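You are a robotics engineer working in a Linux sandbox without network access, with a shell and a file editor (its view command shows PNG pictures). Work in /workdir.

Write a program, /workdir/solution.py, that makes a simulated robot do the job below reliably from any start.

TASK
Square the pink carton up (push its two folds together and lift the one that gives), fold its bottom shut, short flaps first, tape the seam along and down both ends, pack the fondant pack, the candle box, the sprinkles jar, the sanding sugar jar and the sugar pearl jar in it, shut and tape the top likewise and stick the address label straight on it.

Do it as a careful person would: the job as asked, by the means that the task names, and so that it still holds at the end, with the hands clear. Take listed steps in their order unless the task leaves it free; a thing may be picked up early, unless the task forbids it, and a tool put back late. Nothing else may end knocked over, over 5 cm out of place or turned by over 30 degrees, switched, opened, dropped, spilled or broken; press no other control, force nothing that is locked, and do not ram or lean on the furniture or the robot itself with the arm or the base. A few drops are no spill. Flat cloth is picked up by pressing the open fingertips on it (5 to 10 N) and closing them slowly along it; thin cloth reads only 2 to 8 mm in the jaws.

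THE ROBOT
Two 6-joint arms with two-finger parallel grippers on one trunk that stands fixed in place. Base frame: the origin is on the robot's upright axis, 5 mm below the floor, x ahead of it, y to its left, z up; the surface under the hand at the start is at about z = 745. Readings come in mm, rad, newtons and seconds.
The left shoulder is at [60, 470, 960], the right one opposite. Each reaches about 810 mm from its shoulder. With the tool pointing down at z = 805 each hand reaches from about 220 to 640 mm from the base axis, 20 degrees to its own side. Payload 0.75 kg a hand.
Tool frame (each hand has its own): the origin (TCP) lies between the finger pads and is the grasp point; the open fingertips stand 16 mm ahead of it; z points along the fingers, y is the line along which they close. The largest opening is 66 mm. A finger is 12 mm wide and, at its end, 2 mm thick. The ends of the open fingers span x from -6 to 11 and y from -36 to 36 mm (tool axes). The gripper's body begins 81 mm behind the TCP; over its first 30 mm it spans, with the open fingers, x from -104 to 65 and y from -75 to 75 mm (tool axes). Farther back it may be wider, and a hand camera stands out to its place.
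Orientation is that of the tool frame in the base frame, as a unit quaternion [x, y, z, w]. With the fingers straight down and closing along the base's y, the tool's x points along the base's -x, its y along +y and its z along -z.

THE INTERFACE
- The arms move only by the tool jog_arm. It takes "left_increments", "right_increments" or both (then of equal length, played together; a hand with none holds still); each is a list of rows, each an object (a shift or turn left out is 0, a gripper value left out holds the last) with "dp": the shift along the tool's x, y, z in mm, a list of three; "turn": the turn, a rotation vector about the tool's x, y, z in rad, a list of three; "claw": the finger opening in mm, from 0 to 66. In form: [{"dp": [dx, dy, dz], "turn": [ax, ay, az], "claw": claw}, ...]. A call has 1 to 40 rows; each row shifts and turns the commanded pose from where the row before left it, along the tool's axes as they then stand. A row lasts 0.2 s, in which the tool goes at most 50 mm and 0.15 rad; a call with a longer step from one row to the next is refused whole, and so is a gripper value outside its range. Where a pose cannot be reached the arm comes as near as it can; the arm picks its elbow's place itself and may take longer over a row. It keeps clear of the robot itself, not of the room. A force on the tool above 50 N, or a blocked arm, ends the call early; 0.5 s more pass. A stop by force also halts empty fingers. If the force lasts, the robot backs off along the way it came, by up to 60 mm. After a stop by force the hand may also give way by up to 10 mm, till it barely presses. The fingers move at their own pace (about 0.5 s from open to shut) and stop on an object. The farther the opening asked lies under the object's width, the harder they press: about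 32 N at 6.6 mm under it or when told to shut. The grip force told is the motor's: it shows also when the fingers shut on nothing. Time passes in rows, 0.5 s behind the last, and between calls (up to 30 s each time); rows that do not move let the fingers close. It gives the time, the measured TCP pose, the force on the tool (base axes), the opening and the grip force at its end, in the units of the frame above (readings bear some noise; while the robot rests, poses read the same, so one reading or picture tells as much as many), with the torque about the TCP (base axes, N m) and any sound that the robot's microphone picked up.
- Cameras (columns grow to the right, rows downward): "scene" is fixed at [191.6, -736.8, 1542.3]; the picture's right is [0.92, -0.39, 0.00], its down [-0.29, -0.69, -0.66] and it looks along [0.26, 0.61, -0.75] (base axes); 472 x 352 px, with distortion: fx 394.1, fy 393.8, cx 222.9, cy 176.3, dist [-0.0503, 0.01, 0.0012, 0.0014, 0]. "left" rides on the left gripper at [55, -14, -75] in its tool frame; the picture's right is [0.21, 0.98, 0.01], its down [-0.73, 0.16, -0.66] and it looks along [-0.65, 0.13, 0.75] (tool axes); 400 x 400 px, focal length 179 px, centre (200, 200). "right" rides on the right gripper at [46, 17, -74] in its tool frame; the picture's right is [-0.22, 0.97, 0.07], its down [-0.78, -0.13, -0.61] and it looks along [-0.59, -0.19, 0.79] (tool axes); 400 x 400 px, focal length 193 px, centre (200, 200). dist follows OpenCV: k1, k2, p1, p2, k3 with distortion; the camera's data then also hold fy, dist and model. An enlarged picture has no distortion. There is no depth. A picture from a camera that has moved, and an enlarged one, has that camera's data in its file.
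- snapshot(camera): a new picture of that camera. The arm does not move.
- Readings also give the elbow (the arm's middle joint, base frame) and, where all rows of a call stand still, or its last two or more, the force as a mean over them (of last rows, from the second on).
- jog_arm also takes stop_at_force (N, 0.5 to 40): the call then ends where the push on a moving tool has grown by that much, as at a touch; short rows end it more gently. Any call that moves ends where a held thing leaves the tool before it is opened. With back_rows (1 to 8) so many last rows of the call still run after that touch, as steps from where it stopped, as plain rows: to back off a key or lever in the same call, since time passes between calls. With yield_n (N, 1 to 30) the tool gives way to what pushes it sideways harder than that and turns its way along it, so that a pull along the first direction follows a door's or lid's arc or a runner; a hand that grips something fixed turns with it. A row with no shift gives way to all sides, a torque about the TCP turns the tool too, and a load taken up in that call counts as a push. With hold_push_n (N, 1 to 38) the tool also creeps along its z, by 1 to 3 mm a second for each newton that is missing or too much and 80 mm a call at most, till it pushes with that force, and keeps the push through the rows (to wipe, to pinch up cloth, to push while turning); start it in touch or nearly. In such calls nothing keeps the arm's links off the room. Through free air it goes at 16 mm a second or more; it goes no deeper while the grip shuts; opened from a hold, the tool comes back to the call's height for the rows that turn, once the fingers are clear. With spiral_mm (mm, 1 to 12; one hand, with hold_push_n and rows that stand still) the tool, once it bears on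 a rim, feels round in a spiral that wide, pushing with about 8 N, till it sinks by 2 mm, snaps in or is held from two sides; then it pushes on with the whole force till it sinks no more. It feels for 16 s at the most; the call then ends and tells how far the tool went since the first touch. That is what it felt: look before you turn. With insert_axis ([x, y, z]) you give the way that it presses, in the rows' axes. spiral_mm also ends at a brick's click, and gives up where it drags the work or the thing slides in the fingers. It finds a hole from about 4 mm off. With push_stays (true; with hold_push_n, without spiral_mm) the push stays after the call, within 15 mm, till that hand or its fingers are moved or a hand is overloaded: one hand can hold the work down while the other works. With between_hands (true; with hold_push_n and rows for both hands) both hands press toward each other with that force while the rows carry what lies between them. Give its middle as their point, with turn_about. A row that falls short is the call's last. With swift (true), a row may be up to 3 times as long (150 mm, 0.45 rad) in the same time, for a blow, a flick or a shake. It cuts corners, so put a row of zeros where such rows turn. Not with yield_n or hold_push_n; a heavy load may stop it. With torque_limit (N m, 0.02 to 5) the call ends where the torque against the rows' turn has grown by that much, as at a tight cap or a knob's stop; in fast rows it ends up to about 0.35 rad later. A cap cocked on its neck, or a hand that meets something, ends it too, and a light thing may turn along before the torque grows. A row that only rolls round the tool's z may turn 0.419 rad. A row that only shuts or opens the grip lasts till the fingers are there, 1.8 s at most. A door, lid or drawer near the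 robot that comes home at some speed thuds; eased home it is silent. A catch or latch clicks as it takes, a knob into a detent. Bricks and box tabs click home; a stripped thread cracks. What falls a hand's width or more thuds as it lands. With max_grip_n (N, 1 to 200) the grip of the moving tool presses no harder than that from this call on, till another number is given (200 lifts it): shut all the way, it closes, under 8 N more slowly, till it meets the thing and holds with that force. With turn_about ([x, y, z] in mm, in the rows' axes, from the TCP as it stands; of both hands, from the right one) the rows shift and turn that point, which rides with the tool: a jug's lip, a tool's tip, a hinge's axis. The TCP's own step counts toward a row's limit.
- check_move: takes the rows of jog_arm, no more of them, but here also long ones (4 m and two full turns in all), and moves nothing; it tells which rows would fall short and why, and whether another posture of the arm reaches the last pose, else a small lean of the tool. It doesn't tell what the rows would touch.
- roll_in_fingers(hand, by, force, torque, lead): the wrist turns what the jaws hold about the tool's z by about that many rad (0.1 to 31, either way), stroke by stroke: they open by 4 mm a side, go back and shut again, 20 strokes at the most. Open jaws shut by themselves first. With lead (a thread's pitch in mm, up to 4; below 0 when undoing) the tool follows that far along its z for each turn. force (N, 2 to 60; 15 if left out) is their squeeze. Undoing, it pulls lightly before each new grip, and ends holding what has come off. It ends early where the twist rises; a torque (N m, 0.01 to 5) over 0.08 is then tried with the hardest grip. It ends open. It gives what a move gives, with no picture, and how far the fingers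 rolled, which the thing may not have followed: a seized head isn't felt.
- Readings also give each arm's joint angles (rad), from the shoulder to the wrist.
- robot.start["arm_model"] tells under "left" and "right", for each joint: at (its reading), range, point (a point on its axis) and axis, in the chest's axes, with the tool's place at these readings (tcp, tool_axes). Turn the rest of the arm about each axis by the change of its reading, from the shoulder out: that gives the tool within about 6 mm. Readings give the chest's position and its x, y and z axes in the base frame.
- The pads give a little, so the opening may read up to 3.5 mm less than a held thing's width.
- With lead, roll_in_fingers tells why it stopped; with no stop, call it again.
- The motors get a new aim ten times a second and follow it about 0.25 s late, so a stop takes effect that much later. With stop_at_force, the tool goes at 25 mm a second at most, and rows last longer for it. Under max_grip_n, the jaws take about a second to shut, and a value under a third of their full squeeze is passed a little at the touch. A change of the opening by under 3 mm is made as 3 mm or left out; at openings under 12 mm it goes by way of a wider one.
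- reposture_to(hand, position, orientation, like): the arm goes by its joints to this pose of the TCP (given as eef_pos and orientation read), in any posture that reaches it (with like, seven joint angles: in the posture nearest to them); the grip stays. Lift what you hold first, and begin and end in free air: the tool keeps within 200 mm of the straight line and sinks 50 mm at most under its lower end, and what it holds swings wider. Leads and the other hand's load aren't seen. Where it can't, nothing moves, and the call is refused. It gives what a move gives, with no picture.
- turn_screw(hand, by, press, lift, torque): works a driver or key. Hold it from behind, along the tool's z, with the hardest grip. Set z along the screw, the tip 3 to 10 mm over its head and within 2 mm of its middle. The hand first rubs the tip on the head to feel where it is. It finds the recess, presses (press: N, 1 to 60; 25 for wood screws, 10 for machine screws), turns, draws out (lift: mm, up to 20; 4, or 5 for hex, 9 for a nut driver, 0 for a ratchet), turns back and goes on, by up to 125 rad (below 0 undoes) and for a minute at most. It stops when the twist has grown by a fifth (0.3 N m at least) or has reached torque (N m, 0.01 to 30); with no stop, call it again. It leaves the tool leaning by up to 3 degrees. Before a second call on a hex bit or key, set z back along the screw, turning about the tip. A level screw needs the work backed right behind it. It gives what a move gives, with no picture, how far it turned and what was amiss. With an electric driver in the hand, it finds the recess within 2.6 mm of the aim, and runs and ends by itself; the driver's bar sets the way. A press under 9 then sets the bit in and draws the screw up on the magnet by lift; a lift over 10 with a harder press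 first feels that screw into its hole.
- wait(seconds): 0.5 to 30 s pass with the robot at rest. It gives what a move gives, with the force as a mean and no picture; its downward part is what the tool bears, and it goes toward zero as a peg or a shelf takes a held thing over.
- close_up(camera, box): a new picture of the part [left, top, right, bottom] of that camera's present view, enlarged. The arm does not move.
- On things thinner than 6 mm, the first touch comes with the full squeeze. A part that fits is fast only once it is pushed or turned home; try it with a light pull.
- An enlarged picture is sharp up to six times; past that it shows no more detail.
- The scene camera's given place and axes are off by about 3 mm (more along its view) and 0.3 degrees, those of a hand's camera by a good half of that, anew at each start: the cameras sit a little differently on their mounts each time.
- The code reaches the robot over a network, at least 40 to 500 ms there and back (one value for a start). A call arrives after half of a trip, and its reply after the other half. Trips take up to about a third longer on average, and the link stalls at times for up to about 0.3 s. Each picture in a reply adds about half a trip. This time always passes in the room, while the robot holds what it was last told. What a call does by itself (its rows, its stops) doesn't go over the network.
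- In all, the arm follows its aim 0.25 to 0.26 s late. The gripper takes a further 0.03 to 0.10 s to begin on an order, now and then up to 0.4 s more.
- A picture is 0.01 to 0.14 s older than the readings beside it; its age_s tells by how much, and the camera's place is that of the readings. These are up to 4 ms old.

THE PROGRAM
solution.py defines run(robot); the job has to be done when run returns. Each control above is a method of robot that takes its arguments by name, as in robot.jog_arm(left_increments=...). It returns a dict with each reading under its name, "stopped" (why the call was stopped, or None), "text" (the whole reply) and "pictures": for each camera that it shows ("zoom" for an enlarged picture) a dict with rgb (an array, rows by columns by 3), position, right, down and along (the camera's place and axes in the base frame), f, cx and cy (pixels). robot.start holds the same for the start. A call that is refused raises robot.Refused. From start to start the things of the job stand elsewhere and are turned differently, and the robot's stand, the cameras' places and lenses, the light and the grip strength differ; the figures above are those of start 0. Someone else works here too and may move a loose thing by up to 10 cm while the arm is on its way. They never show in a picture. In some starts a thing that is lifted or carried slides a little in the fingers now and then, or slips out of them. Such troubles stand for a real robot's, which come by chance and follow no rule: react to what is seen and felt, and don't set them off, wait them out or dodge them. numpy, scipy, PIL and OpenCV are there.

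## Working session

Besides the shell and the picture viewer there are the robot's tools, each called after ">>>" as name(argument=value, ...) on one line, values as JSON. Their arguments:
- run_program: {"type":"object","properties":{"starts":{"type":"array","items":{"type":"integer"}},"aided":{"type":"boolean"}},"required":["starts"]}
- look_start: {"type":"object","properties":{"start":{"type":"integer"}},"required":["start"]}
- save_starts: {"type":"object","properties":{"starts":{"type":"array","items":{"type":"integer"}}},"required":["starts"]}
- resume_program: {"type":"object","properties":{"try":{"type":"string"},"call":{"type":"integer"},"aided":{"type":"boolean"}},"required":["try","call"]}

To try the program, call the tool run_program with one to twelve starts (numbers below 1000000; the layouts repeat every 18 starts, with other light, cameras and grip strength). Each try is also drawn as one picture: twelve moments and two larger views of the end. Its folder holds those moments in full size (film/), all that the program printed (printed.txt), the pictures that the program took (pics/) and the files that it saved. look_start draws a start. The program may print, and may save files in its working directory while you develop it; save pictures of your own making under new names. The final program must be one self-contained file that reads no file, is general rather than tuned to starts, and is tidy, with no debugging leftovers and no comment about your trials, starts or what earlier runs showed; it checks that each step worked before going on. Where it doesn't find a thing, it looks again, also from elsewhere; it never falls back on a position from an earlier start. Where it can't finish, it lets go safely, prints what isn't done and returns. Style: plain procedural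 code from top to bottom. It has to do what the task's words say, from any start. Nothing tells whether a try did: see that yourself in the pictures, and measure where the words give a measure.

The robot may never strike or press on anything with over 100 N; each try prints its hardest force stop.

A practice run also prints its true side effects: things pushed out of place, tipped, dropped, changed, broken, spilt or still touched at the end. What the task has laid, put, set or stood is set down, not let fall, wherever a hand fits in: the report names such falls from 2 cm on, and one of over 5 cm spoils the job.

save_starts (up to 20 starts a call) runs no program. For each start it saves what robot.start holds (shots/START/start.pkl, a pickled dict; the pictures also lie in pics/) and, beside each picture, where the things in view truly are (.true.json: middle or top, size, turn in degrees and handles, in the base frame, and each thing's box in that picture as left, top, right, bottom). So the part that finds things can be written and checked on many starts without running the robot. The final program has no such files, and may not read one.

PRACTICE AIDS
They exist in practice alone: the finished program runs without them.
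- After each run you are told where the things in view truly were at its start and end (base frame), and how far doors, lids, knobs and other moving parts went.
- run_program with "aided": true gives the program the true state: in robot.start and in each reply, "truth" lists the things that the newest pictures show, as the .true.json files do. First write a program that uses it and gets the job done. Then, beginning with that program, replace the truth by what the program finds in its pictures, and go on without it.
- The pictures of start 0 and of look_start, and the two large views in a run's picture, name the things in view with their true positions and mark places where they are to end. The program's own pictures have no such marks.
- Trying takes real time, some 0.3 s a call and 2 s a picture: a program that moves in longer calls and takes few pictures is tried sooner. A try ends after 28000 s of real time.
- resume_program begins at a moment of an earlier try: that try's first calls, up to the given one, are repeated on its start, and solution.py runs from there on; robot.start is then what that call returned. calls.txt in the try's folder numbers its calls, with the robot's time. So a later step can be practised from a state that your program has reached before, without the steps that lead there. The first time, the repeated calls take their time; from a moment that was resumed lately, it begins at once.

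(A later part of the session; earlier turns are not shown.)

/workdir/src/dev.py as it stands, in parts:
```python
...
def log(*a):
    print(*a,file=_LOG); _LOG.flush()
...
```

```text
truly, at the start (base frame, mm): fondant pack middle [351.0, 80.0, 756.0], turned 67.0 degrees; pink carton inside top [488.0, -233.0, 820.0], turned -129.0 degrees; candle box middle [327.0, -70.0, 753.0], turned -95.0 degrees; sprinkles jar middle [473.0, -67.0, 778.0], turned -144.0 degrees; sanding sugar jar middle [361.0, 177.0, 778.0], turned -167.0 degrees; sugar pearl jar middle [435.0, 39.0, 778.0], turned 125.0 degrees; address label middle [580.0, -49.0, 817.0], turned -101.0 degrees; pink carton back bottom flap middle [359.0, -322.0, 752.0], turned to 0.0 degrees (shut 90.0, open 0.0); pink carton right bottom flap middle [340.0, -352.0, 746.0], turned to -0.0 degrees (shut 90.0, open 0.0); pink carton front bottom flap middle [454.0, -205.0, 743.0], turned to 0.0 degrees (shut 90.0, open 0.0); pink carton left bottom flap middle [479.0, -180.0, 750.0], turned to 0.0 degrees (shut 90.0, open 0.0); pink carton back wall middle [428.0, -378.0, 752.0], turned to 178.0 degrees (shut 90.0, open 0.0); pink carton right wall middle [406.0, -405.0, 746.0], turned to 2.0 degrees (shut 90.0, open 0.0); pink carton left wall middle [545.0, -234.0, 750.0], turned to 2.0 degrees (shut 90.0, open 0.0); pink carton back top flap middle [498.0, -434.0, 752.0], turned to 0.0 degrees (shut 90.0, open 0.0); pink carton right top flap middle [472.0, -458.0, 746.0], turned to -0.0 degrees (shut 90.0, open 0.0)
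truly, at the end (base frame, mm): fondant pack middle [351.0, 80.0, 756.0], turned 67.0 degrees; pink carton inside top [329.0, -255.0, 820.0], turned -115.0 degrees; candle box middle [469.0, 227.0, 753.0], turned -56.0 degrees; sprinkles jar middle [447.0, 123.0, 778.0], turned 110.0 degrees; sanding sugar jar middle [361.0, 177.0, 778.0], turned -167.0 degrees; sugar pearl jar middle [324.0, 241.0, 778.0], turned 109.0 degrees; address label middle [580.0, -49.0, 817.0], turned -101.0 degrees; pink carton back bottom flap middle [227.0, -373.0, 752.0], turned to 0.0 degrees (shut 90.0, open 0.0); pink carton back wall middle [308.0, -410.0, 752.0], turned to 178.0 degrees (shut 90.0, open 0.0); pink carton right bottom flap middle [216.0, -407.0, 746.0], turned to 0.3 degrees (shut 90.0, open 0.0); pink carton right wall middle [293.0, -442.0, 746.0], turned to 2.0 degrees (shut 90.0, open 0.0); pink carton back top flap middle [388.0, -447.0, 753.0], turned to -0.1 degrees (shut 90.0, open 0.0); pink carton right top flap middle [370.0, -477.0, 746.0], turned to 0.3 degrees (shut 90.0, open 0.0); pink carton front bottom flap middle [289.0, -237.0, 743.0], turned to 0.2 degrees (shut 90.0, open 0.0); pink carton left bottom flap middle [307.0, -206.0, 750.0], turned to 0.0 degrees (shut 90.0, open 0.0); pink carton left wall middle [384.0, -242.0, 750.0], turned to 2.0 degrees (shut 90.0, open 0.0)
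truly, parts that move: pink carton back bottom flap turns from 90 (shut) to 0 (open) degrees: 0 at the start, 0 to 0 on the way, 0 at the end; pink carton right bottom flap turns from 90 (shut) to 0 (open) degrees: -0 at the start, -0 to 0.3 on the way, 0.3 at the end; pink carton front bottom flap turns from 90 (shut) to 0 (open) degrees: 0 at the start, -0.1 to 0.2 on the way, 0.2 at the end; pink carton left bottom flap turns from 90 (shut) to 0 (open) degrees: 0 at the start, 0 to 0 on the way, 0 at the end; pink carton back wall turns from 90 (shut) to 0 (open) degrees: 178 at the start, 178 to 178 on the way, 178 at the end; pink carton right wall turns from 90 (shut) to 0 (open) degrees: 2 at the start, 2 to 2 on the way, 2 at the end; pink carton left wall turns from 90 (shut) to 0 (open) degrees: 2 at the start, 2 to 2 on the way, 2 at the end; pink carton back top flap turns from 90 (shut) to 0 (open) degrees: 0 at the start, -0.1 to 0 on the way, -0.1 at the end

start 60: the program ran to its end; ended at 1264 s after 809 calls; force stops 0; side effects: none; picture: runs/144_start60/film.png
truly, at the start (base frame, mm): pink carton middle [432.0, -75.0, 740.0], turned -91.0 degrees; fondant pack middle [306.0, 216.0, 754.0], turned 5.0 degrees; pink carton inside top [387.0, -74.0, 817.0], turned -91.0 degrees; candle box middle [445.0, 245.0, 751.0], turned 86.0 degrees; sprinkles jar middle [333.0, 128.0, 772.0], turned -109.0 degrees; sanding sugar jar middle [458.0, 92.0, 772.0], turned 113.0 degrees; sugar pearl jar middle [368.0, 320.0, 772.0], turned 46.0 degrees; address label middle [582.0, 206.0, 813.0], turned -80.0 degrees; pink carton left bottom flap middle [348.0, -38.0, 747.0], turned to 0.0 degrees (shut 90.0, open 0.0); pink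 carton front bottom flap middle [343.0, -73.0, 740.0], turned to 0.0 degrees (shut 90.0, open 0.0); pink carton left wall middle [433.0, -40.0, 747.0], turned to 2.0 degrees (shut 90.0, open 0.0); pink carton back bottom flap middle [339.0, -223.0, 749.0], turned to 0.0 degrees (shut 90.0, open 0.0); pink carton back wall middle [428.0, -225.0, 749.0], turned to 178.0 degrees (shut 90.0, open 0.0); pink carton left top flap middle [518.0, -42.0, 747.0], turned to 0.0 degrees (shut 90.0, open 0.0); pink carton front top flap middle [521.0, -78.0, 740.0], turned to 0.0 degrees (shut 90.0, open 0.0); pink carton right bottom flap middle [342.0, -258.0, 743.0], turned to -0.0 degrees (shut 90.0, open 0.0)
truly, at the end (base frame, mm): pink carton middle [401.0, -240.0, 791.0], turned 164.0 degrees; address label middle [430.0, -155.0, 843.0], turned -104.0 degrees; pink carton front top flap middle [411.0, -203.0, 841.0], turned to 90.3 degrees (shut 90.0, open 0.0); pink carton right top flap middle [350.0, -146.0, 837.0], turned to 90.0 degrees (shut 90.0, open 0.0); pink carton back top flap middle [430.0, -128.0, 841.0], turned to 90.3 degrees (shut 90.0, open 0.0); pink carton back wall middle [440.0, -91.0, 791.0], turned to 90.9 degrees (shut 90.0, open 0.0); pink carton right wall middle [313.0, -136.0, 791.0], turned to 89.1 degrees (shut 90.0, open 0.0); pink carton left top flap middle [491.0, -186.0, 837.0], turned to 90.0 degrees (shut 90.0, open 0.0); label feeder middle [608.0, 210.0, 776.0], turned -80.0 degrees; pink carton left wall middle [528.0, -196.0, 791.0], turned to 89.1 degrees (shut 90.0, open 0.0); blue tape gun middle [590.0, -441.0, 767.0], turned 25.0 degrees
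truly, parts that move: pink carton left bottom flap turns from 90 (shut) to 0 (open) degrees: 0 at the start, -0.6 to 104.8 on the way, 89.7 at the end; pink carton front bottom flap turns from 90 (shut) to 0 (open) degrees: 0 at the start, -1.4 to 90.4 on the way, 90 at the end; pink carton left wall turns from 90 (shut) to 0 (open) degrees: 2 at the start, 2 to 135 on the way, 89.1 at the end; pink carton back bottom flap turns from 90 (shut) to 0 (open) degrees: 0 at the start, -1 to 90.3 on the way, 90 at the end; pink carton back wall turns from 90 (shut) to 0 (open) degrees: 178 at the start, 45 to 178 on the way, 90.9 at the end; pink carton left top flap turns from 90 (shut) to 0 (open) degrees: 0 at the start, -94.4 to 109 on the way, 90 at the end; pink carton front top flap turns from 90 (shut) to 0 (open) degrees: 0 at the start, -101.1 to 90.3 on the way, 90.3 at the end; pink carton right bottom flap turns from 90 (shut) to 0 (open) degrees: -0 at the start, -0 to 154 on the way, 89.7 at the end

start 62: the program ran to its end; ended at 1436 s after 824 calls; force stops 0; side effects: none; picture: runs/144_start62/film.png
truly, at the start (base frame, mm): fondant pack middle [339.0, -40.0, 760.0], turned -94.0 degrees; pink carton inside top [484.0, -271.0, 821.0], turned -98.0 degrees; candle box middle [327.0, 94.0, 755.0], turned 73.0 degrees; sprinkles jar middle [426.0, 39.0, 780.0], turned 176.0 degrees; sanding sugar jar middle [406.0, -61.0, 780.0], turned -87.0 degrees; sugar pearl jar middle [475.0, 134.0, 780.0], turned 33.0 degrees; address label middle [574.0, -16.0, 818.0], turned -116.0 degrees; label feeder middle [597.0, -27.0, 780.0], turned -116.0 degrees; pink carton front bottom flap middle [440.0, -265.0, 745.0], turned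 to 0.0 degrees (shut 90.0, open 0.0); pink carton left bottom flap middle [448.0, -231.0, 751.0], turned to 0.0 degrees (shut 90.0, open 0.0); pink carton back bottom flap middle [419.0, -413.0, 754.0], turned to 0.0 degrees (shut 90.0, open 0.0); pink carton left wall middle [533.0, -242.0, 751.0], turned to 2.0 degrees (shut 90.0, open 0.0); pink carton back wall middle [507.0, -426.0, 754.0], turned to 178.0 degrees (shut 90.0, open 0.0)
truly, at the end (base frame, mm): pink carton middle [400.0, -250.0, 795.0], turned 163.0 degrees; address label middle [438.0, -156.0, 848.0], turned -107.0 degrees; pink carton front top flap middle [411.0, -213.0, 846.0], turned to 90.2 degrees (shut 90.0, open 0.0); pink carton right top flap middle [352.0, -155.0, 842.0], turned to 90.0 degrees (shut 90.0, open 0.0); pink carton back top flap middle [433.0, -139.0, 846.0], turned to 90.3 degrees (shut 90.0, open 0.0); pink carton right wall middle [315.0, -144.0, 795.0], turned to 89.5 degrees (shut 90.0, open 0.0); pink carton back wall middle [444.0, -102.0, 795.0], turned to 90.5 degrees (shut 90.0, open 0.0); pink carton left top flap middle [492.0, -198.0, 842.0], turned to 90.0 degrees (shut 90.0, open 0.0); label feeder middle [597.0, -27.0, 780.0], turned -116.0 degrees; pink carton left wall middle [529.0, -208.0, 795.0], turned to 89.5 degrees (shut 90.0, open 0.0)
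truly, parts that move: pink carton front bottom flap turns from 90 (shut) to 0 (open) degrees: 0 at the start, -1.5 to 90.3 on the way, 90 at the end; pink carton left bottom flap turns from 90 (shut) to 0 (open) degrees: 0 at the start, -1.7 to 105 on the way, 89.7 at the end; pink carton back bottom flap turns from 90 (shut) to 0 (open) degrees: 0 at the start, -0.9 to 90.3 on the way, 90 at the end; pink carton left wall turns from 90 (shut) to 0 (open) degrees: 2 at the start, 2 to 135 on the way, 89.5 at the end; pink carton back wall turns from 90 (shut) to 0 (open) degrees: 178 at the start, 45 to 178 on the way, 90.5 at the end; pink carton left top flap turns from 90 (shut) to 0 (open) degrees: 0 at the start, -89.7 to 103.3 on the way, 90 at the end; pink carton front top flap turns from 90 (shut) to 0 (open) degrees: 0 at the start, -102.4 to 90.3 on the way, 90.2 at the end; pink carton back top flap turns from 90 (shut) to 0 (open) degrees: 0 at the start, -109.9 to 90.3 on the way, 90.3 at the end

start 63: the program ran to its end; ended at 1130 s after 724 calls; force stops 0; side effects: none; picture: runs/144_start63/film.png
truly, at the start (base frame, mm): pink carton middle [425.0, -63.0, 740.0], turned -88.0 degrees; fondant pack middle [375.0, 172.0, 755.0], turned -84.0 degrees; pink carton inside top [380.0, -64.0, 817.0], turned -88.0 degrees; candle box middle [498.0, 151.0, 751.0], turned 51.0 degrees; sprinkles jar middle [570.0, 39.0, 773.0], turned 97.0 degrees; sanding sugar jar middle [391.0, 340.0, 773.0], turned 51.0 degrees; sugar pearl jar middle [522.0, 279.0, 773.0], turned 36.0 degrees; address label middle [623.0, 199.0, 814.0], turned -99.0 degrees; pink carton left bottom flap middle [339.0, -31.0, 747.0], turned to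 0.0 degrees (shut 90.0, open 0.0); pink carton front bottom flap middle [336.0, -66.0, 740.0], turned to 0.0 degrees (shut 90.0, open 0.0); pink carton back bottom flap middle [341.0, -216.0, 750.0], turned to 0.0 degrees (shut 90.0, open 0.0); pink carton left wall middle [423.0, -28.0, 747.0], turned to 2.0 degrees (shut 90.0, open 0.0); pink carton right bottom flap middle [346.0, -251.0, 743.0], turned to -0.0 degrees (shut 90.0, open 0.0); pink carton back wall middle [430.0, -213.0, 750.0], turned to 178.0 degrees (shut 90.0, open 0.0); pink carton left top flap middle [508.0, -25.0, 747.0], turned to 0.0 degrees (shut 90.0, open 0.0); pink carton right wall middle [431.0, -248.0, 743.0], turned to 2.0 degrees (shut 90.0, open 0.0)
truly, at the end (base frame, mm): pink carton middle [408.0, -247.0, 791.0], turned 163.0 degrees; address label middle [447.0, -153.0, 844.0], turned -105.0 degrees; pink carton front top flap middle [419.0, -210.0, 842.0], turned to 90.2 degrees (shut 90.0, open 0.0); pink carton right top flap middle [362.0, -155.0, 838.0], turned to 90.0 degrees (shut 90.0, open 0.0); pink carton back top flap middle [447.0, -138.0, 842.0], turned to 90.3 degrees (shut 90.0, open 0.0); pink carton back wall middle [458.0, -102.0, 791.0], turned to 87.6 degrees (shut 90.0, open 0.0); pink carton right wall middle [326.0, -142.0, 791.0], turned to 92.4 degrees (shut 90.0, open 0.0); pink carton left top flap middle [504.0, -194.0, 838.0], turned to 90.0 degrees (shut 90.0, open 0.0); label feeder middle [648.0, 195.0, 776.0], turned -99.0 degrees; pink carton left wall middle [540.0, -206.0, 791.0], turned to 92.4 degrees (shut 90.0, open 0.0); blue tape gun middle [544.0, -465.0, 768.0], turned -20.0 degrees
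truly, parts that move: pink carton left bottom flap turns from 90 (shut) to 0 (open) degrees: 0 at the start, -0.3 to 104.9 on the way, 89.7 at the end; pink carton front bottom flap turns from 90 (shut) to 0 (open) degrees: 0 at the start, -1.4 to 90.3 on the way, 90 at the end; pink carton back bottom flap turns from 90 (shut) to 0 (open) degrees: 0 at the start, -1.5 to 90.3 on the way, 90 at the end; pink carton left wall turns from 90 (shut) to 0 (open) degrees: 2 at the start, 2 to 135 on the way, 92.4 at the end; pink carton right bottom flap turns from 90 (shut) to 0 (open) degrees: -0 at the start, -0 to 156.7 on the way, 89.7 at the end; pink carton back wall turns from 90 (shut) to 0 (open) degrees: 178 at the start, 45 to 178 on the way, 87.6 at the end; pink carton left top flap turns from 90 (shut) to 0 (open) degrees: 0 at the start, -93.1 to 107.4 on the way, 90 at the end; pink carton right wall turns from 90 (shut) to 0 (open) degrees: 2 at the start, 2 to 135 on the way, 92.4 at the end

start 64: the program ran to its end; ended at 1154 s after 704 calls; force stops 0; side effects: none; picture: runs/144_start64/film.png
truly, at the start (base frame, mm): pink carton middle [330.0, -201.0, 743.0], turned -78.0 degrees; fondant pack middle [322.0, 197.0, 757.0], turned 49.0 degrees; pink carton inside top [287.0, -211.0, 819.0], turned -78.0 degrees; candle box middle [306.0, 61.0, 753.0], turned -154.0 degrees; sprinkles jar middle [407.0, -33.0, 778.0], turned 5.0 degrees; sanding sugar jar middle [307.0, -49.0, 778.0], turned -102.0 degrees; sugar pearl jar middle [388.0, 42.0, 778.0], turned 39.0 degrees; address label middle [443.0, 153.0, 816.0], turned -95.0 degrees; pink carton left wall middle [323.0, -167.0, 749.0], turned to 2.0 degrees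 (shut 90.0, open 0.0); pink carton left bottom flap middle [240.0, -185.0, 749.0], turned to 0.0 degrees (shut 90.0, open 0.0); pink carton left top flap middle [406.0, -149.0, 749.0], turned to 0.0 degrees (shut 90.0, open 0.0); pink carton front bottom flap middle [244.0, -220.0, 743.0], turned to 0.0 degrees (shut 90.0, open 0.0); label feeder middle [469.0, 150.0, 778.0], turned -95.0 degrees; pink carton front top flap middle [417.0, -182.0, 743.0], turned to 0.0 degrees (shut 90.0, open 0.0); pink carton back wall middle [362.0, -347.0, 752.0], turned to 178.0 degrees (shut 90.0, open 0.0); pink carton back bottom flap middle [276.0, -366.0, 752.0], turned to 0.0 degrees (shut 90.0, open 0.0)
truly, at the end (base frame, mm): pink carton middle [289.0, -200.0, 793.0], turned -178.0 degrees; address label middle [443.0, 153.0, 816.0], turned -95.0 degrees; pink carton back top flap middle [290.0, -74.0, 871.0], turned to 45.2 degrees (shut 90.0, open 0.0); pink carton front top flap middle [288.0, -178.0, 875.0], turned to 35.7 degrees (shut 90.0, open 0.0); label feeder middle [469.0, 150.0, 778.0], turned -95.0 degrees; pink carton back wall middle [289.0, -47.0, 793.0], turned to 88.2 degrees (shut 90.0, open 0.0); pink carton left top flap middle [363.0, -120.0, 841.0], turned to 88.3 degrees (shut 90.0, open 0.0); pink carton right top flap middle [215.0, -127.0, 841.0], turned to 87.9 degrees (shut 90.0, open 0.0); pink carton right wall middle [177.0, -127.0, 793.0], turned to 91.8 degrees (shut 90.0, open 0.0); pink carton front bottom flap middle [288.0, -162.0, 743.0], turned to 90.0 degrees (shut 90.0, open 0.0); blue tape gun middle [395.0, -631.0, 770.0], turned 53.0 degrees
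truly, parts that move: pink carton left wall turns from 90 (shut) to 0 (open) degrees: 2 at the start, 2 to 135 on the way, 91.8 at the end; pink carton left bottom flap turns from 90 (shut) to 0 (open) degrees: 0 at the start, -0.3 to 104.9 on the way, 89.7 at the end; pink carton left top flap turns from 90 (shut) to 0 (open) degrees: 0 at the start, -94.8 to 103.8 on the way, 88.3 at the end; pink carton front bottom flap turns from 90 (shut) to 0 (open) degrees: 0 at the start, -1.3 to 90.3 on the way, 90 at the end; pink carton front top flap turns from 90 (shut) to 0 (open) degrees: 0 at the start, -101.1 to 90.3 on the way, 35.7 at the end; pink carton back wall turns from 90 (shut) to 0 (open) degrees: 178 at the start, 45 to 178 on the way, 88.2 at the end; pink carton back bottom flap turns from 90 (shut) to 0 (open) degrees: 0 at the start, -1.5 to 90.3 on the way, 90 at the end; pink carton right bottom flap turns from 90 (shut) to 0 (open) degrees: -0 at the start, -0 to 155.2 on the way, 89.7 at the end

start 65: the program ran to its end; ended at 439 s after 291 calls; force stops 0; side effects: none; picture: runs/144_start65/film.png
truly, at the start (base frame, mm): pink carton middle [394.0, -224.0, 737.0], turned -74.0 degrees; fondant pack middle [418.0, 166.0, 751.0], turned -23.0 degrees; pink carton inside top [351.0, -236.0, 813.0], turned -74.0 degrees; candle box middle [319.0, -23.0, 747.0], turned -115.0 degrees; sprinkles jar middle [515.0, -62.0, 767.0], turned 27.0 degrees; sanding sugar jar middle [628.0, -68.0, 767.0], turned 148.0 degrees; sugar pearl jar middle [419.0, -7.0, 767.0], turned 147.0 degrees; address label middle [549.0, 87.0, 810.0], turned -110.0 degrees; pink carton back wall middle [435.0, -368.0, 746.0], turned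 to 178.0 degrees (shut 90.0, open 0.0); pink carton back bottom flap middle [350.0, -393.0, 746.0], turned to 0.0 degrees (shut 90.0, open 0.0); pink carton back top flap middle [521.0, -344.0, 746.0], turned to 0.0 degrees (shut 90.0, open 0.0); pink carton front bottom flap middle [308.0, -249.0, 737.0], turned to 0.0 degrees (shut 90.0, open 0.0); pink carton left wall middle [384.0, -190.0, 743.0], turned to 2.0 degrees (shut 90.0, open 0.0); pink carton left bottom flap middle [303.0, -214.0, 743.0], turned to 0.0 degrees (shut 90.0, open 0.0); pink carton front top flap middle [479.0, -200.0, 737.0], turned to 0.0 degrees (shut 90.0, open 0.0); pink carton left top flap middle [466.0, -167.0, 743.0], turned to 0.0 degrees (shut 90.0, open 0.0)
truly, at the end (base frame, mm): pink carton middle [415.0, -195.0, 861.0], turned 3.0 degrees; fondant pack middle [418.0, 166.0, 751.0], turned -23.0 degrees; pink carton inside top [411.0, -118.0, 906.0], turned 3.0 degrees; candle box middle [323.0, 193.0, 747.0], turned -29.0 degrees; sprinkles jar middle [348.0, 275.0, 767.0], turned -17.0 degrees; sanding sugar jar middle [628.0, -68.0, 767.0], turned 148.0 degrees; sugar pearl jar middle [441.0, 246.0, 767.0], turned 178.0 degrees; address label middle [549.0, 87.0, 810.0], turned -110.0 degrees; pink carton back wall middle [402.0, -42.0, 861.0], turned to 87.8 degrees (shut 90.0, open 0.0); pink carton back bottom flap middle [403.0, -80.0, 912.0], turned to 90.3 degrees (shut 90.0, open 0.0); pink carton left bottom flap middle [335.0, -120.0, 908.0], turned to 90.0 degrees (shut 90.0, open 0.0); pink carton front bottom flap middle [413.0, -157.0, 912.0], turned to 90.2 degrees (shut 90.0, open 0.0); pink carton left wall middle [297.0, -124.0, 861.0], turned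 to 92.2 degrees (shut 90.0, open 0.0); pink carton right bottom flap middle [482.0, -116.0, 908.0], turned to 90.0 degrees (shut 90.0, open 0.0); pink carton back top flap middle [402.0, -42.0, 773.0], turned to 0.1 degrees (shut 90.0, open 0.0); pink carton right wall middle [520.0, -113.0, 861.0], turned to 92.2 degrees (shut 90.0, open 0.0)
truly, parts that move: pink carton back wall turns from 90 (shut) to 0 (open) degrees: 178 at the start, 45 to 178 on the way, 87.8 at the end; pink carton back bottom flap turns from 90 (shut) to 0 (open) degrees: 0 at the start, -2.2 to 90.3 on the way, 90.3 at the end; pink carton back top flap turns from 90 (shut) to 0 (open) degrees: 0 at the start, -3.7 to 6.2 on the way, 0.1 at the end; pink carton front bottom flap turns from 90 (shut) to 0 (open) degrees: 0 at the start, -0.7 to 90.3 on the way, 90.2 at the end; pink carton left wall turns from 90 (shut) to 0 (open) degrees: 2 at the start, 2 to 135 on the way, 92.2 at the end; pink carton left bottom flap turns from 90 (shut) to 0 (open) degrees: 0 at the start, 0 to 105 on the way, 90 at the end; pink carton front top flap turns from 90 (shut) to 0 (open) degrees: 0 at the start, -0.9 to 1.3 on the way, -0.1 at the end; pink carton left top flap turns from 90 (shut) to 0 (open) degrees: 0 at the start, 0 to 0 on the way, -0 at the end

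start 69: the program ran to its end; ended at 1169 s after 735 calls; force stops 0; side effects: none; picture: runs/144_start69/film.png
truly, at the start (base frame, mm): fondant pack middle [389.0, 227.0, 749.0], turned 123.0 degrees; pink carton inside top [442.0, -211.0, 811.0], turned -107.0 degrees; candle box middle [366.0, 110.0, 744.0], turned 145.0 degrees; sprinkles jar middle [599.0, 181.0, 768.0], turned -33.0 degrees; sanding sugar jar middle [572.0, -86.0, 768.0], turned 169.0 degrees; sugar pearl jar middle [514.0, -96.0, 768.0], turned -19.0 degrees; address label middle [595.0, 52.0, 807.0], turned -94.0 degrees; pink carton left bottom flap middle [414.0, -166.0, 741.0], turned to 0.0 degrees (shut 90.0, open 0.0); pink carton front bottom flap middle [400.0, -199.0, 734.0], turned to 0.0 degrees (shut 90.0, open 0.0); pink carton left wall middle [495.0, -191.0, 741.0], turned to 2.0 degrees (shut 90.0, open 0.0); pink carton back bottom flap middle [356.0, -342.0, 743.0], turned to 0.0 degrees (shut 90.0, open 0.0); pink carton back wall middle [441.0, -368.0, 743.0], turned to 178.0 degrees (shut 90.0, open 0.0); pink carton right bottom flap middle [350.0, -377.0, 737.0], turned to -0.0 degrees (shut 90.0, open 0.0); pink carton left top flap middle [576.0, -215.0, 741.0], turned to 0.0 degrees (shut 90.0, open 0.0); pink carton right wall middle [431.0, -402.0, 737.0], turned to 2.0 degrees (shut 90.0, open 0.0); pink carton front top flap middle [570.0, -250.0, 734.0], turned to 0.0 degrees (shut 90.0, open 0.0)
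truly, at the end (base frame, mm): pink carton middle [404.0, -241.0, 785.0], turned 166.0 degrees; address label middle [435.0, -149.0, 837.0], turned -103.0 degrees; pink carton front top flap middle [413.0, -204.0, 835.0], turned to 90.2 degrees (shut 90.0, open 0.0); pink carton right top flap middle [351.0, -148.0, 831.0], turned to 90.0 degrees (shut 90.0, open 0.0); pink carton back top flap middle [432.0, -129.0, 835.0], turned to 90.3 degrees (shut 90.0, open 0.0); pink carton back wall middle [442.0, -92.0, 785.0], turned to 90.1 degrees (shut 90.0, open 0.0); pink carton right wall middle [315.0, -139.0, 785.0], turned to 89.9 degrees (shut 90.0, open 0.0); pink carton left top flap middle [494.0, -184.0, 831.0], turned to 90.0 degrees (shut 90.0, open 0.0); label feeder middle [621.0, 50.0, 770.0], turned -94.0 degrees; pink carton left wall middle [531.0, -194.0, 785.0], turned to 89.9 degrees (shut 90.0, open 0.0); blue tape gun middle [474.0, -620.0, 761.0], turned 20.0 degrees
truly, parts that move: pink carton left bottom flap turns from 90 (shut) to 0 (open) degrees: 0 at the start, -0.6 to 105.4 on the way, 89.7 at the end; pink carton front bottom flap turns from 90 (shut) to 0 (open) degrees: 0 at the start, -1.4 to 90.3 on the way, 90 at the end; pink carton left wall turns from 90 (shut) to 0 (open) degrees: 2 at the start, 2 to 135 on the way, 89.9 at the end; pink carton back bottom flap turns from 90 (shut) to 0 (open) degrees: 0 at the start, -4.2 to 90.3 on the way, 90 at the end; pink carton back wall turns from 90 (shut) to 0 (open) degrees: 178 at the start, 45 to 178 on the way, 90.1 at the end; pink carton right bottom flap turns from 90 (shut) to 0 (open) degrees: -0 at the start, -0 to 153.8 on the way, 89.7 at the end; pink carton left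 top flap turns from 90 (shut) to 0 (open) degrees: 0 at the start, -90.8 to 104.9 on the way, 90 at the end; pink carton right wall turns from 90 (shut) to 0 (open) degrees: 2 at the start, 2 to 135 on the way, 89.9 at the end

start 70: the program ran to its end; ended at 1172 s after 675 calls; force stops 0; side effects: none; picture: runs/144_start70/film.png
truly, at the start (base frame, mm): pink carton middle [411.0, -195.0, 749.0], turned -95.0 degrees; fondant pack middle [431.0, 40.0, 764.0], turned -167.0 degrees; pink carton inside top [367.0, -191.0, 826.0], turned -95.0 degrees; candle box middle [553.0, 25.0, 759.0], turned 20.0 degrees; sprinkles jar middle [324.0, 0.0, 781.0], turned 46.0 degrees; sanding sugar jar middle [340.0, 153.0, 781.0], turned -125.0 degrees; sugar pearl jar middle [424.0, 273.0, 781.0], turned -120.0 degrees; address label middle [548.0, 162.0, 822.0], turned -95.0 degrees; label feeder middle [574.0, 160.0, 785.0], turned -95.0 degrees; pink carton left bottom flap middle [330.0, -152.0, 755.0], turned to 0.0 degrees (shut 90.0, open 0.0); pink carton front bottom flap middle [323.0, -187.0, 749.0], turned to 0.0 degrees (shut 90.0, open 0.0); pink carton left wall middle [414.0, -160.0, 755.0], turned to 2.0 degrees (shut 90.0, open 0.0); pink carton back bottom flap middle [309.0, -336.0, 758.0], turned to 0.0 degrees (shut 90.0, open 0.0); pink carton left top flap middle [499.0, -167.0, 755.0], turned to 0.0 degrees (shut 90.0, open 0.0); pink carton front top flap middle [500.0, -203.0, 749.0], turned to 0.0 degrees (shut 90.0, open 0.0); pink carton back wall middle [398.0, -344.0, 758.0], turned to 178.0 degrees (shut 90.0, open 0.0)
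truly, at the end (base frame, mm): pink carton middle [393.0, -244.0, 799.0], turned 164.0 degrees; address label middle [426.0, -158.0, 852.0], turned -105.0 degrees; pink carton front top flap middle [403.0, -207.0, 850.0], turned to 90.2 degrees (shut 90.0, open 0.0); pink carton right top flap middle [345.0, -152.0, 846.0], turned to 90.0 degrees (shut 90.0, open 0.0); pink carton back top flap middle [429.0, -134.0, 850.0], turned to 90.3 degrees (shut 90.0, open 0.0); pink carton back wall middle [439.0, -97.0, 799.0], turned to 88.3 degrees (shut 90.0, open 0.0); label feeder middle [574.0, 160.0, 785.0], turned -95.0 degrees; pink carton right wall middle [308.0, -140.0, 799.0], turned to 91.7 degrees (shut 90.0, open 0.0); pink carton left top flap middle [487.0, -189.0, 846.0], turned to 90.0 degrees (shut 90.0, open 0.0); pink carton left wall middle [524.0, -201.0, 799.0], turned to 91.7 degrees (shut 90.0, open 0.0)
truly, parts that move: pink carton left bottom flap turns from 90 (shut) to 0 (open) degrees: 0 at the start, -0.8 to 104.1 on the way, 89.7 at the end; pink carton front bottom flap turns from 90 (shut) to 0 (open) degrees: 0 at the start, -1.4 to 90.3 on the way, 90 at the end; pink carton left wall turns from 90 (shut) to 0 (open) degrees: 2 at the start, 2 to 135 on the way, 91.7 at the end; pink carton back bottom flap turns from 90 (shut) to 0 (open) degrees: 0 at the start, -0.7 to 90.3 on the way, 90 at the end; pink carton left top flap turns from 90 (shut) to 0 (open) degrees: 0 at the start, -93.9 to 108.2 on the way, 90 at the end; pink carton front top flap turns from 90 (shut) to 0 (open) degrees: 0 at the start, -101.2 to 90.3 on the way, 90.2 at the end; pink carton back wall turns from 90 (shut) to 0 (open) degrees: 178 at the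 start, 45 to 178 on the way, 88.3 at the end; pink carton back top flap turns from 90 (shut) to 0 (open) degrees: 0 at the start, -111.6 to 90.3 on the way, 90.3 at the end

start 71: the program ran to its end; ended at 1602 s after 956 calls; force stops 0; side effects: none; picture: runs/144_start71/film.png
truly, at the start (base frame, mm): pink carton middle [375.0, -167.0, 735.0], turned -69.0 degrees; fondant pack middle [277.0, 55.0, 749.0], turned -88.0 degrees; pink carton inside top [333.0, -182.0, 812.0], turned -69.0 degrees; candle box middle [285.0, 232.0, 746.0], turned 36.0 degrees; sprinkles jar middle [388.0, 296.0, 767.0], turned -170.0 degrees; sanding sugar jar middle [401.0, 43.0, 767.0], turned 103.0 degrees; sugar pearl jar middle [505.0, 5.0, 767.0], turned -114.0 degrees; address label middle [545.0, 165.0, 808.0], turned -98.0 degrees; pink carton left wall middle [363.0, -134.0, 742.0], turned to 2.0 degrees (shut 90.0, open 0.0); pink carton left bottom flap middle [283.0, -164.0, 742.0], turned to 0.0 degrees (shut 90.0, open 0.0); pink carton front bottom flap middle [292.0, -198.0, 735.0], turned to 0.0 degrees (shut 90.0, open 0.0); pink carton left top flap middle [442.0, -104.0, 742.0], turned to 0.0 degrees (shut 90.0, open 0.0); pink carton front top flap middle [458.0, -135.0, 735.0], turned to 0.0 degrees (shut 90.0, open 0.0); pink carton back wall middle [428.0, -307.0, 744.0], turned to 178.0 degrees (shut 90.0, open 0.0); label feeder middle [570.0, 161.0, 771.0], turned -98.0 degrees; pink carton back bottom flap middle [345.0, -338.0, 744.0], turned to 0.0 degrees (shut 90.0, open 0.0)
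truly, at the end (base frame, mm): pink carton middle [410.0, -244.0, 786.0], turned 165.0 degrees; address label middle [545.0, 165.0, 808.0], turned -98.0 degrees; pink carton front top flap middle [420.0, -207.0, 836.0], turned to 90.2 degrees (shut 90.0, open 0.0); pink carton right top flap middle [358.0, -150.0, 832.0], turned to 90.0 degrees (shut 90.0, open 0.0); pink carton back top flap middle [438.0, -132.0, 836.0], turned to 90.3 degrees (shut 90.0, open 0.0); pink carton back wall middle [448.0, -95.0, 786.0], turned to 90.7 degrees (shut 90.0, open 0.0); pink carton right wall middle [321.0, -140.0, 786.0], turned to 89.3 degrees (shut 90.0, open 0.0); label feeder middle [570.0, 161.0, 771.0], turned -98.0 degrees; pink carton left top flap middle [500.0, -189.0, 832.0], turned to 90.0 degrees (shut 90.0, open 0.0); pink carton front bottom flap middle [420.0, -207.0, 735.0], turned to 90.0 degrees (shut 90.0, open 0.0); pink carton left wall middle [537.0, -198.0, 786.0], turned to 89.3 degrees (shut 90.0, open 0.0); blue tape gun middle [480.0, -569.0, 762.0], turned -29.0 degrees
truly, parts that move: pink carton left wall turns from 90 (shut) to 0 (open) degrees: 2 at the start, 2 to 135 on the way, 89.3 at the end; pink carton left bottom flap turns from 90 (shut) to 0 (open) degrees: 0 at the start, -0.3 to 104.5 on the way, 89.7 at the end; pink carton front bottom flap turns from 90 (shut) to 0 (open) degrees: 0 at the start, -1.5 to 90.4 on the way, 90 at the end; pink carton left top flap turns from 90 (shut) to 0 (open) degrees: 0 at the start, -94.4 to 108.5 on the way, 90 at the end; pink carton front top flap turns from 90 (shut) to 0 (open) degrees: 0 at the start, -104.5 to 90.3 on the way, 90.2 at the end; pink carton back wall turns from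 90 (shut) to 0 (open) degrees: 178 at the start, 45 to 178 on the way, 90.7 at the end; pink carton back bottom flap turns from 90 (shut) to 0 (open) degrees: 0 at the start, -2.2 to 90.4 on the way, 90 at the end; pink carton back top flap turns from 90 (shut) to 0 (open) degrees: 0 at the start, -108.8 to 90.3 on the way, 90.3 at the end
```

```bash
cd /workdir; for k in 55 56 57 59 60 62 63 64 65 69 70 71; do echo "== $k"; grep -h "RETRY\|^END\|label at" runs/144_start$k/log.txt | cut -c1-230; done
```

```text
== 55
label at [3. 2.] [ 76. 113.] 0.0
END ok
== 56
label at [4. 3.] [113.  75.] 1.6135389804840088
END ok
== 57
label at [7. 1.] [ 75. 113.] -3.012786865234375
END ok
== 59
RETRY open_carton Failed('the flat carton could not be slid into reach') lay_out
RETRY open_carton Failed('the flat carton could not be slid into reach') lay_out
RETRY open_carton Failed('the flat carton could not be slid into reach') lay_out
END square Failed('the flat carton could not be slid into reach') [('open_carton', 1730), ('lay_out', 1672)]
== 60
label at [ 6. 12.] [113.  74.] 1.6846843957901
END ok
== 62
label at [11. 24.] [ 75. 112.] 0.0
END ok
== 63
label at [ 8. 25.] [113.  74.] 1.1457629203796387
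END ok
== 64
RETRY a hand was out of reach
RETRY a hand was stopped in row 10 (left hand): the arm was blocked (arm near the robot's body); the commanded pose is now the measured one
RETRY tape_end Stopped('a hand was stopped in row 11 (right hand): the arm was blocked (hand on something outside); the commanded pose is now the measured one') tape_is_on travel move
END ttape Stopped('a hand was stopped in row 11 (right hand): the arm was blocked (hand on something outside); the commanded pose is now the measured one') [('tape_end', 2002), ('tape_is_on', 1974), ('travel', 327), ('move', 304)]
== 65
RETRY turn_over Failed('the left arm does not reach [408. -76. 858.]') onto posture course leg
END flip Failed('the left arm does not reach [408. -76. 858.]') [('turn_over', 2026), ('onto', 383), ('posture', 378), ('course', 373), ('leg', 208)]
== 69
label at [ 8. 20.] [113.  75.] 0.7742201685905457
END ok
== 70
label at [ 7. 15.] [112.  75.] 0.6437457203865051
END ok
== 71
RETRY shut_end Failed('the short flaps did not stay under the long ones') fold_left_flap
RETRY tape_end Failed('the tape does not run along the seam and down both ends') 
END ttape Failed('the tape does not run along the seam and down both ends') [('tape_end', 2004)]
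```

```bash
cd /workdir && cat > sec.sh <<'E'
#!/bin/sh
# sec.sh RUN from to [exclude]
sed -n "/MARK $2 /,/MARK $3 /p" runs/$1/log.txt | sed 's/  */ /g; s/\. / /g; s/\.\]/]/g; s/\[ /[/g; s/(the readings.*//; s/; the commanded.*//; s/ t=[0-9.]*//; s/ M\[[^]]*\]//g; s/ err \[[^]]*\]//; s/ in 0\.[0-9]* out 0.0. \[.*//; s/ t90.*//' | grep -v "restate\|${4:-xxxx}" | cut -c1-150
E
sh sec.sh 144_start65 stood bshut; echo; sh sec.sh 144_start64 pack ttape "^tw\|^Mz" | head -42
```

```text
MARK stood call 136 t 222.3 02:35:36
[140] carton [400 -241 -84 88 -0 2 0 -0] 88
[140] TRUE bbf=1 fbf=0 lbf=0 rbf=-0 bw=92 lw=88 rw=88 carton:[321 -245 861] y-85
[147] carton [415 -162 -15 88 -1 2 -1 -2] 88
[147] TRUE bbf=1 fbf=-1 lbf=0 rbf=-0 btf=0 bw=92 lw=88 rw=88 carton:[392 -234 861] y-15
 tips l[-112 13 45] F[10 -9 -0] r[64 -8 -22] F[-1 3 6]
[151] TRUE bbf=1 fbf=-1 lbf=1 rbf=115 rtf=0 bw=92 lw=88 rw=88 carton:[391 -235 861] y-14
 tips l[-113 13 45] F[10 -8 -1] r[113 -1 -42] F[-12 -12 0]
[154] TRUE bbf=1 fbf=-1 lbf=0 rbf=159 rtf=0 bw=92 lw=88 rw=88 carton:[391 -234 861] y-13
 tips l[-113 13 45] F[10 -9 0] r[114 -3 -28] F[8 8 -2]
[156] TRUE bbf=1 fbf=-1 lbf=0 rbf=120 rtf=0 bw=92 lw=88 rw=88 carton:[392 -234 861] y-13
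MARK far call 156 t 260.5 02:36:20
 tips l[-52 23 -7] F[-4 9 14] r[120 -8 -27] F[8 7 -2]
[161] TRUE bbf=1 fbf=-1 lbf=105 rbf=119 rtf=0 bw=93 lw=87 rw=87 carton:[393 -237 861] y-16
MARK fork call 161 t 271.6 02:36:34
[164] | l p[375 -82 911] e[22 11 -4] F[0 9 16] w65.5 | r p[343 -228 921] e[9 -7 1] F[0 -11 13] w65.9
[165] TRUE bbf=1 fbf=36 lbf=104 rbf=90 btf=6 ltf=-0 bw=92 lw=88 carton:[420 -213 861] y-7
MARK right call 165 t 280.9 02:36:45
MARK out call 167 t 284.3 02:36:50
[170] carton [403 -118 -8 90 90 1 71 90] 92
[170] TRUE bbf=1 fbf=89 lbf=90 rbf=90 ftf=-1 ltf=-0 bw=88 lw=92 carton:[420 -194 861] y4
[172] crease | l p[328 -77 927] e[9 4 0] F[3 -2 11] w0.0 | r p[340 -214 904] e[4 -1 -1] F[1 0 14] w65.9
MARK bshut call 173 t 295.1 02:37:03

MARK pack call 594 t 967.4 02:48:06
[598] carton [362 -228 -9 88 -47 -51 -48 -50] 92
[598] TRUE fbf=90 rbf=90 btf=-54 ftf=-50 ltf=-47 rtf=-47 bw=88 rw=92 carton:[348 -305 793] y171
[605] carton [357 -169 -11 88 -48 -54 -49 -49] 92
[605] TRUE fbf=90 rbf=90 btf=-54 ftf=-49 ltf=-47 rtf=-47 bw=88 rw=92 carton:[341 -247 793] y169
[612] carton [357 -170 -10 88 -48 -8 -49 -10] 92
[612] TRUE fbf=90 rbf=90 btf=-9 ftf=-12 ltf=-47 rtf=-47 bw=88 rw=92 carton:[341 -247 793] y169
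 tips l[-109 16 49] F[1 -3 1] r[58 -6 -15] F[-8 -3 18]
[616] TRUE fbf=90 lbf=90 btf=-9 ftf=-12 ltf=104 rtf=-0 bw=88 lw=92 rw=92 carton:[341 -241 793] y170
 tips l[-109 16 49] F[3 -4 -0] r[119 0 -12] F[4 2 20]
[619] TRUE fbf=90 lbf=90 btf=-9 ftf=-12 ltf=104 rtf=-1 bw=88 lw=92 rw=92 carton:[343 -241 793] y170
MARK far call 619 t 1014.7 02:48:51
 tips l[-56 41 -10] F[-9 23 13] r[119 -0 -12] F[3 -0 20]
[625] TRUE lbf=90 rbf=90 btf=48 ftf=-12 ltf=104 rtf=98 bw=88 lw=92 rw=92 carton:[343 -241 793] y170
MARK fork call 625 t 1030.2 02:49:13
[628] | l p[308 -119 867] e[9 7 -6] F[0 14 11] w49.2 | r p[287 -228 860] e[5 7 6] F[-3 -1 9] w66.0
[629] TRUE bbf=90 fbf=90 rbf=90 btf=50 ftf=57 ltf=88 rtf=98 bw=88 rw=92 carton:[342 -243 793] y169
MARK right call 629 t 1039.4 02:49:28
[630] | l p[300 -97 845] e[9 3 -6] F[1 9 9] w65.7 | r p[287 -229 859] e[5 6 4] F[-3 -2 5] w66.0
[631] TRUE bbf=90 fbf=90 rbf=90 btf=6 ftf=60 ltf=87 rtf=104 bw=88 rw=92 carton:[342 -244 793] y170
MARK out call 633 t 1047.0 02:49:40
[636] carton [354 -175 -15 92 90 -0 90 91] 92
[636] TRUE bbf=90 fbf=90 lbf=90 btf=6 ftf=90 ltf=90 rtf=90 bw=88 lw=92 rw=92 carton:[342 -246 793] y170
[638] crease | l p[276 -129 858] e[1 -1 -3] F[-1 5 8] w0.0 | r p[288 -225 836] e[5 2 -3] F[-1 1 7] w66.0
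MARK tshut call 639 t 1058.3 02:49:55
[643] carton [357 -169 -9 88 90 92 85 52] 92
[643] TRUE fbf=90 btf=90 ftf=49 ltf=90 rtf=90 bw=88 lw=92 rw=92 carton:[342 -246 793] y170
[648] carton [357 -169 -9 88 90 93 87 94] 92
[648] TRUE fbf=90 btf=90 ftf=90 ltf=90 rtf=90 bw=88 lw=92 rw=92 carton:[342 -246 793] y170
 [651] left hand out of reach, approached as far as the arm can: row 3 (row 3: the arm would meet the robot's body; short by 19.0 mm and 0.035 rad)
RETRY a hand was out of reach
refused it found no way there; nothing moved
[661] carton [357 -168 -10 89 90 45 90 65] 92
[661] TRUE bbf=90 fbf=90 lbf=90 btf=46 ftf=48 ltf=88 rtf=88 bw=88 lw=92 rw=92 carton:[342 -246 793] y170
[663] wall 1 .................#########
[665] wall -1 ..........................
tape [0.13, 0.0, 0.0, 0.0]
[669] carton [312 -116 -21 89 -29 77 90 49] 92 in 0.79 out 0.16 [9 15 7]
[669] TRUE fbf=90 btf=45 ftf=41 ltf=88 rtf=88 bw=88 lw=92 rw=92 carton:[294 -201 793] y-177
[669] carton [291 -120 2 88 90 54 90 44] 92
[669] TRUE fbf=90 btf=45 ftf=41 ltf=88 rtf=88 bw=88 lw=92 rw=92 carton:[294 -201 793] y-177
[671] crease | l p[201 -99 858] e[-1 -1 -3] F[0 9 11] w0.0 | r p[258 -379 1045] e[0 0 1] F[4 0 3] w66.0
```

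```bash
cd /workdir && sh sec.sh 144_start71 pack ttape "^tw\|^Mz\|TRUE\|heard: rip\|seen\|swing\|gun |" | head -75
```

```text
MARK pack call 582 t 1022.8 02:49:07
[586] carton [423 -226 -16 90 -51 -54 -50 -54] 89
[593] carton [418 -170 -16 91 -51 -55 -51 -55] 89
[600] carton [419 -170 -16 91 -52 -6 -50 -11] 89
 tips l[-108 18 44] F[8 -7 -0] r[62 -10 -19] F[-4 -1 12]
 tips l[-107 20 44] F[5 -4 0] r[118 -1 -18] F[5 4 17]
MARK far call 607 t 1074.7 02:49:56
 tips l[-59 31 -2] F[-4 10 15] r[120 -4 -18] F[3 0 15]
MARK fork call 613 t 1090.7 02:50:20
[616] | l p[366 -120 865] e[5 0 2] F[0 6 14] w48.3 | r p[340 -223 850] e[2 5 3] F[-4 -3 7] w66.0
MARK right call 617 t 1101.3 02:50:34
[618] | l p[372 -86 836] e[15 8 -4] F[0 13 13] w65.1 | r p[340 -223 849] e[3 5 2] F[-4 -2 6] w66.0
MARK out call 621 t 1109.7 02:50:47
[624] carton [423 -169 -16 91 90 6 90 91] 89
[626] crease | l p[341 -120 850] e[-3 0 -3] F[-5 13 10] w0.0 | r p[342 -219 828] e[2 1 -2] F[-5 -3 11] w66.0
MARK tshut call 627 t 1122.5 02:51:04
[631] carton [423 -169 -15 91 85 88 84 51] 89
[636] carton [425 -169 -16 91 87 92 90 92] 89
[639] hold | l p[317 -120 827] e[-1 2 -3] F[-1 0 14] w66.0 | r p[432 -168 855] e[-1 0 -2] F[-6 -6 16] w65.1
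[645] carton [424 -170 -15 89 86 90 87 86] 89
[657] held gun [2.3 -0.8 0.7] 27
MARK pre call 660 t 1168.7 02:52:20
 [677] heard: snap, rip
[686] held gun [-5.1 -2.5 8.7] 30
 [687] heard: snap, rip, rip
MARK anchor call 692 t 1202.0 02:53:18
 [720] heard: snap, rip, snap
MARK cut call 722 t 1240.3 02:54:19
[729] carton [424 -169 -14 90 85 88 85 89] 89
[731] wall 1 ......####################
[733] wall -1 ##########################
tape [0.83, 0.31, 1.0, 1.0]
[738] carton [424 -169 -15 90 90 88 85 90] 89
[740] crease | l p[347 -120 850] e[2 1 -3] F[-4 11 9] w0.0 | r p[255 -379 1037] e[0 0 0] F[4 2 3] w66.0
[744] carton [423 -169 -15 91 88 88 90 92] 89
[749] carton [424 -169 -15 91 87 92 90 92] 89
[752] hold | l p[316 -121 827] e[0 2 -3] F[2 -9 14] w66.0 | r p[431 -168 855] e[-2 0 -2] F[-8 -8 18] w65.5
[758] carton [424 -170 -15 90 86 90 87 87] 89
[770] held gun [1.8 -0.7 0.7] 27
MARK pre call 773 t 1331.2 02:56:03
 [788] heard: snap, rip
[794] held gun [-14 -1.3 8.8] 30
 [795] heard: snap, rip, rip
MARK anchor call 800 t 1360.8 02:56:56
 [828] heard: snap
MARK cut call 830 t 1399.7 02:57:58
[837] carton [424 -169 -15 90 85 87 85 89] 89
[839] wall 1 ......####################
[841] wall -1 ##########################
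tape [1.0, 0.31, 1.0, 1.0]
[845] carton [424 -169 -15 90 90 90 85 92] 89
[847] crease | l p[347 -121 850] e[2 0 -3] F[-4 11 9] w0.0 | r p[257 -379 1038] e[-1 0 0] F[5 1 3] w66.0
[851] carton [423 -170 -15 90 85 89 88 92] 89
[856] carton [425 -169 -15 91 90 92 90 93] 89
[859] hold | l p[316 -121 827] e[0 2 -3] F[0 -3 13] w66.0 | r p[431 -170 855] e[-3 -1 -2] F[-9 -8 19] w64.6
[865] carton [424 -169 -14 89 85 89 87 86] 89
[877] held gun [1.4 1.5 -1.1] 27
MARK pre call 880 t 1489.8 02:59:39
 [891] heard: snap, rip
[904] held gun [-8.3 0.1 8.4] 31
 [905] heard: snap, rip, rip
MARK anchor call 910 t 1521.9 03:00:40
 [932] heard: snap, rip
 [934] heard: snap
MARK cut call 936 t 1558.3 03:01:42
[943] carton [425 -169 -15 91 85 87 85 89] 89
[945] wall 1 ......####################
[947] wall -1 ##########################
tape [1.0, 0.31, 1.0, 1.0]
RETRY tape_end Failed('the tape does not run along the seam and down both ends') 
END ttape Failed('the tape does not run along the seam and down both ends') [('tape_end', 2004)]
```

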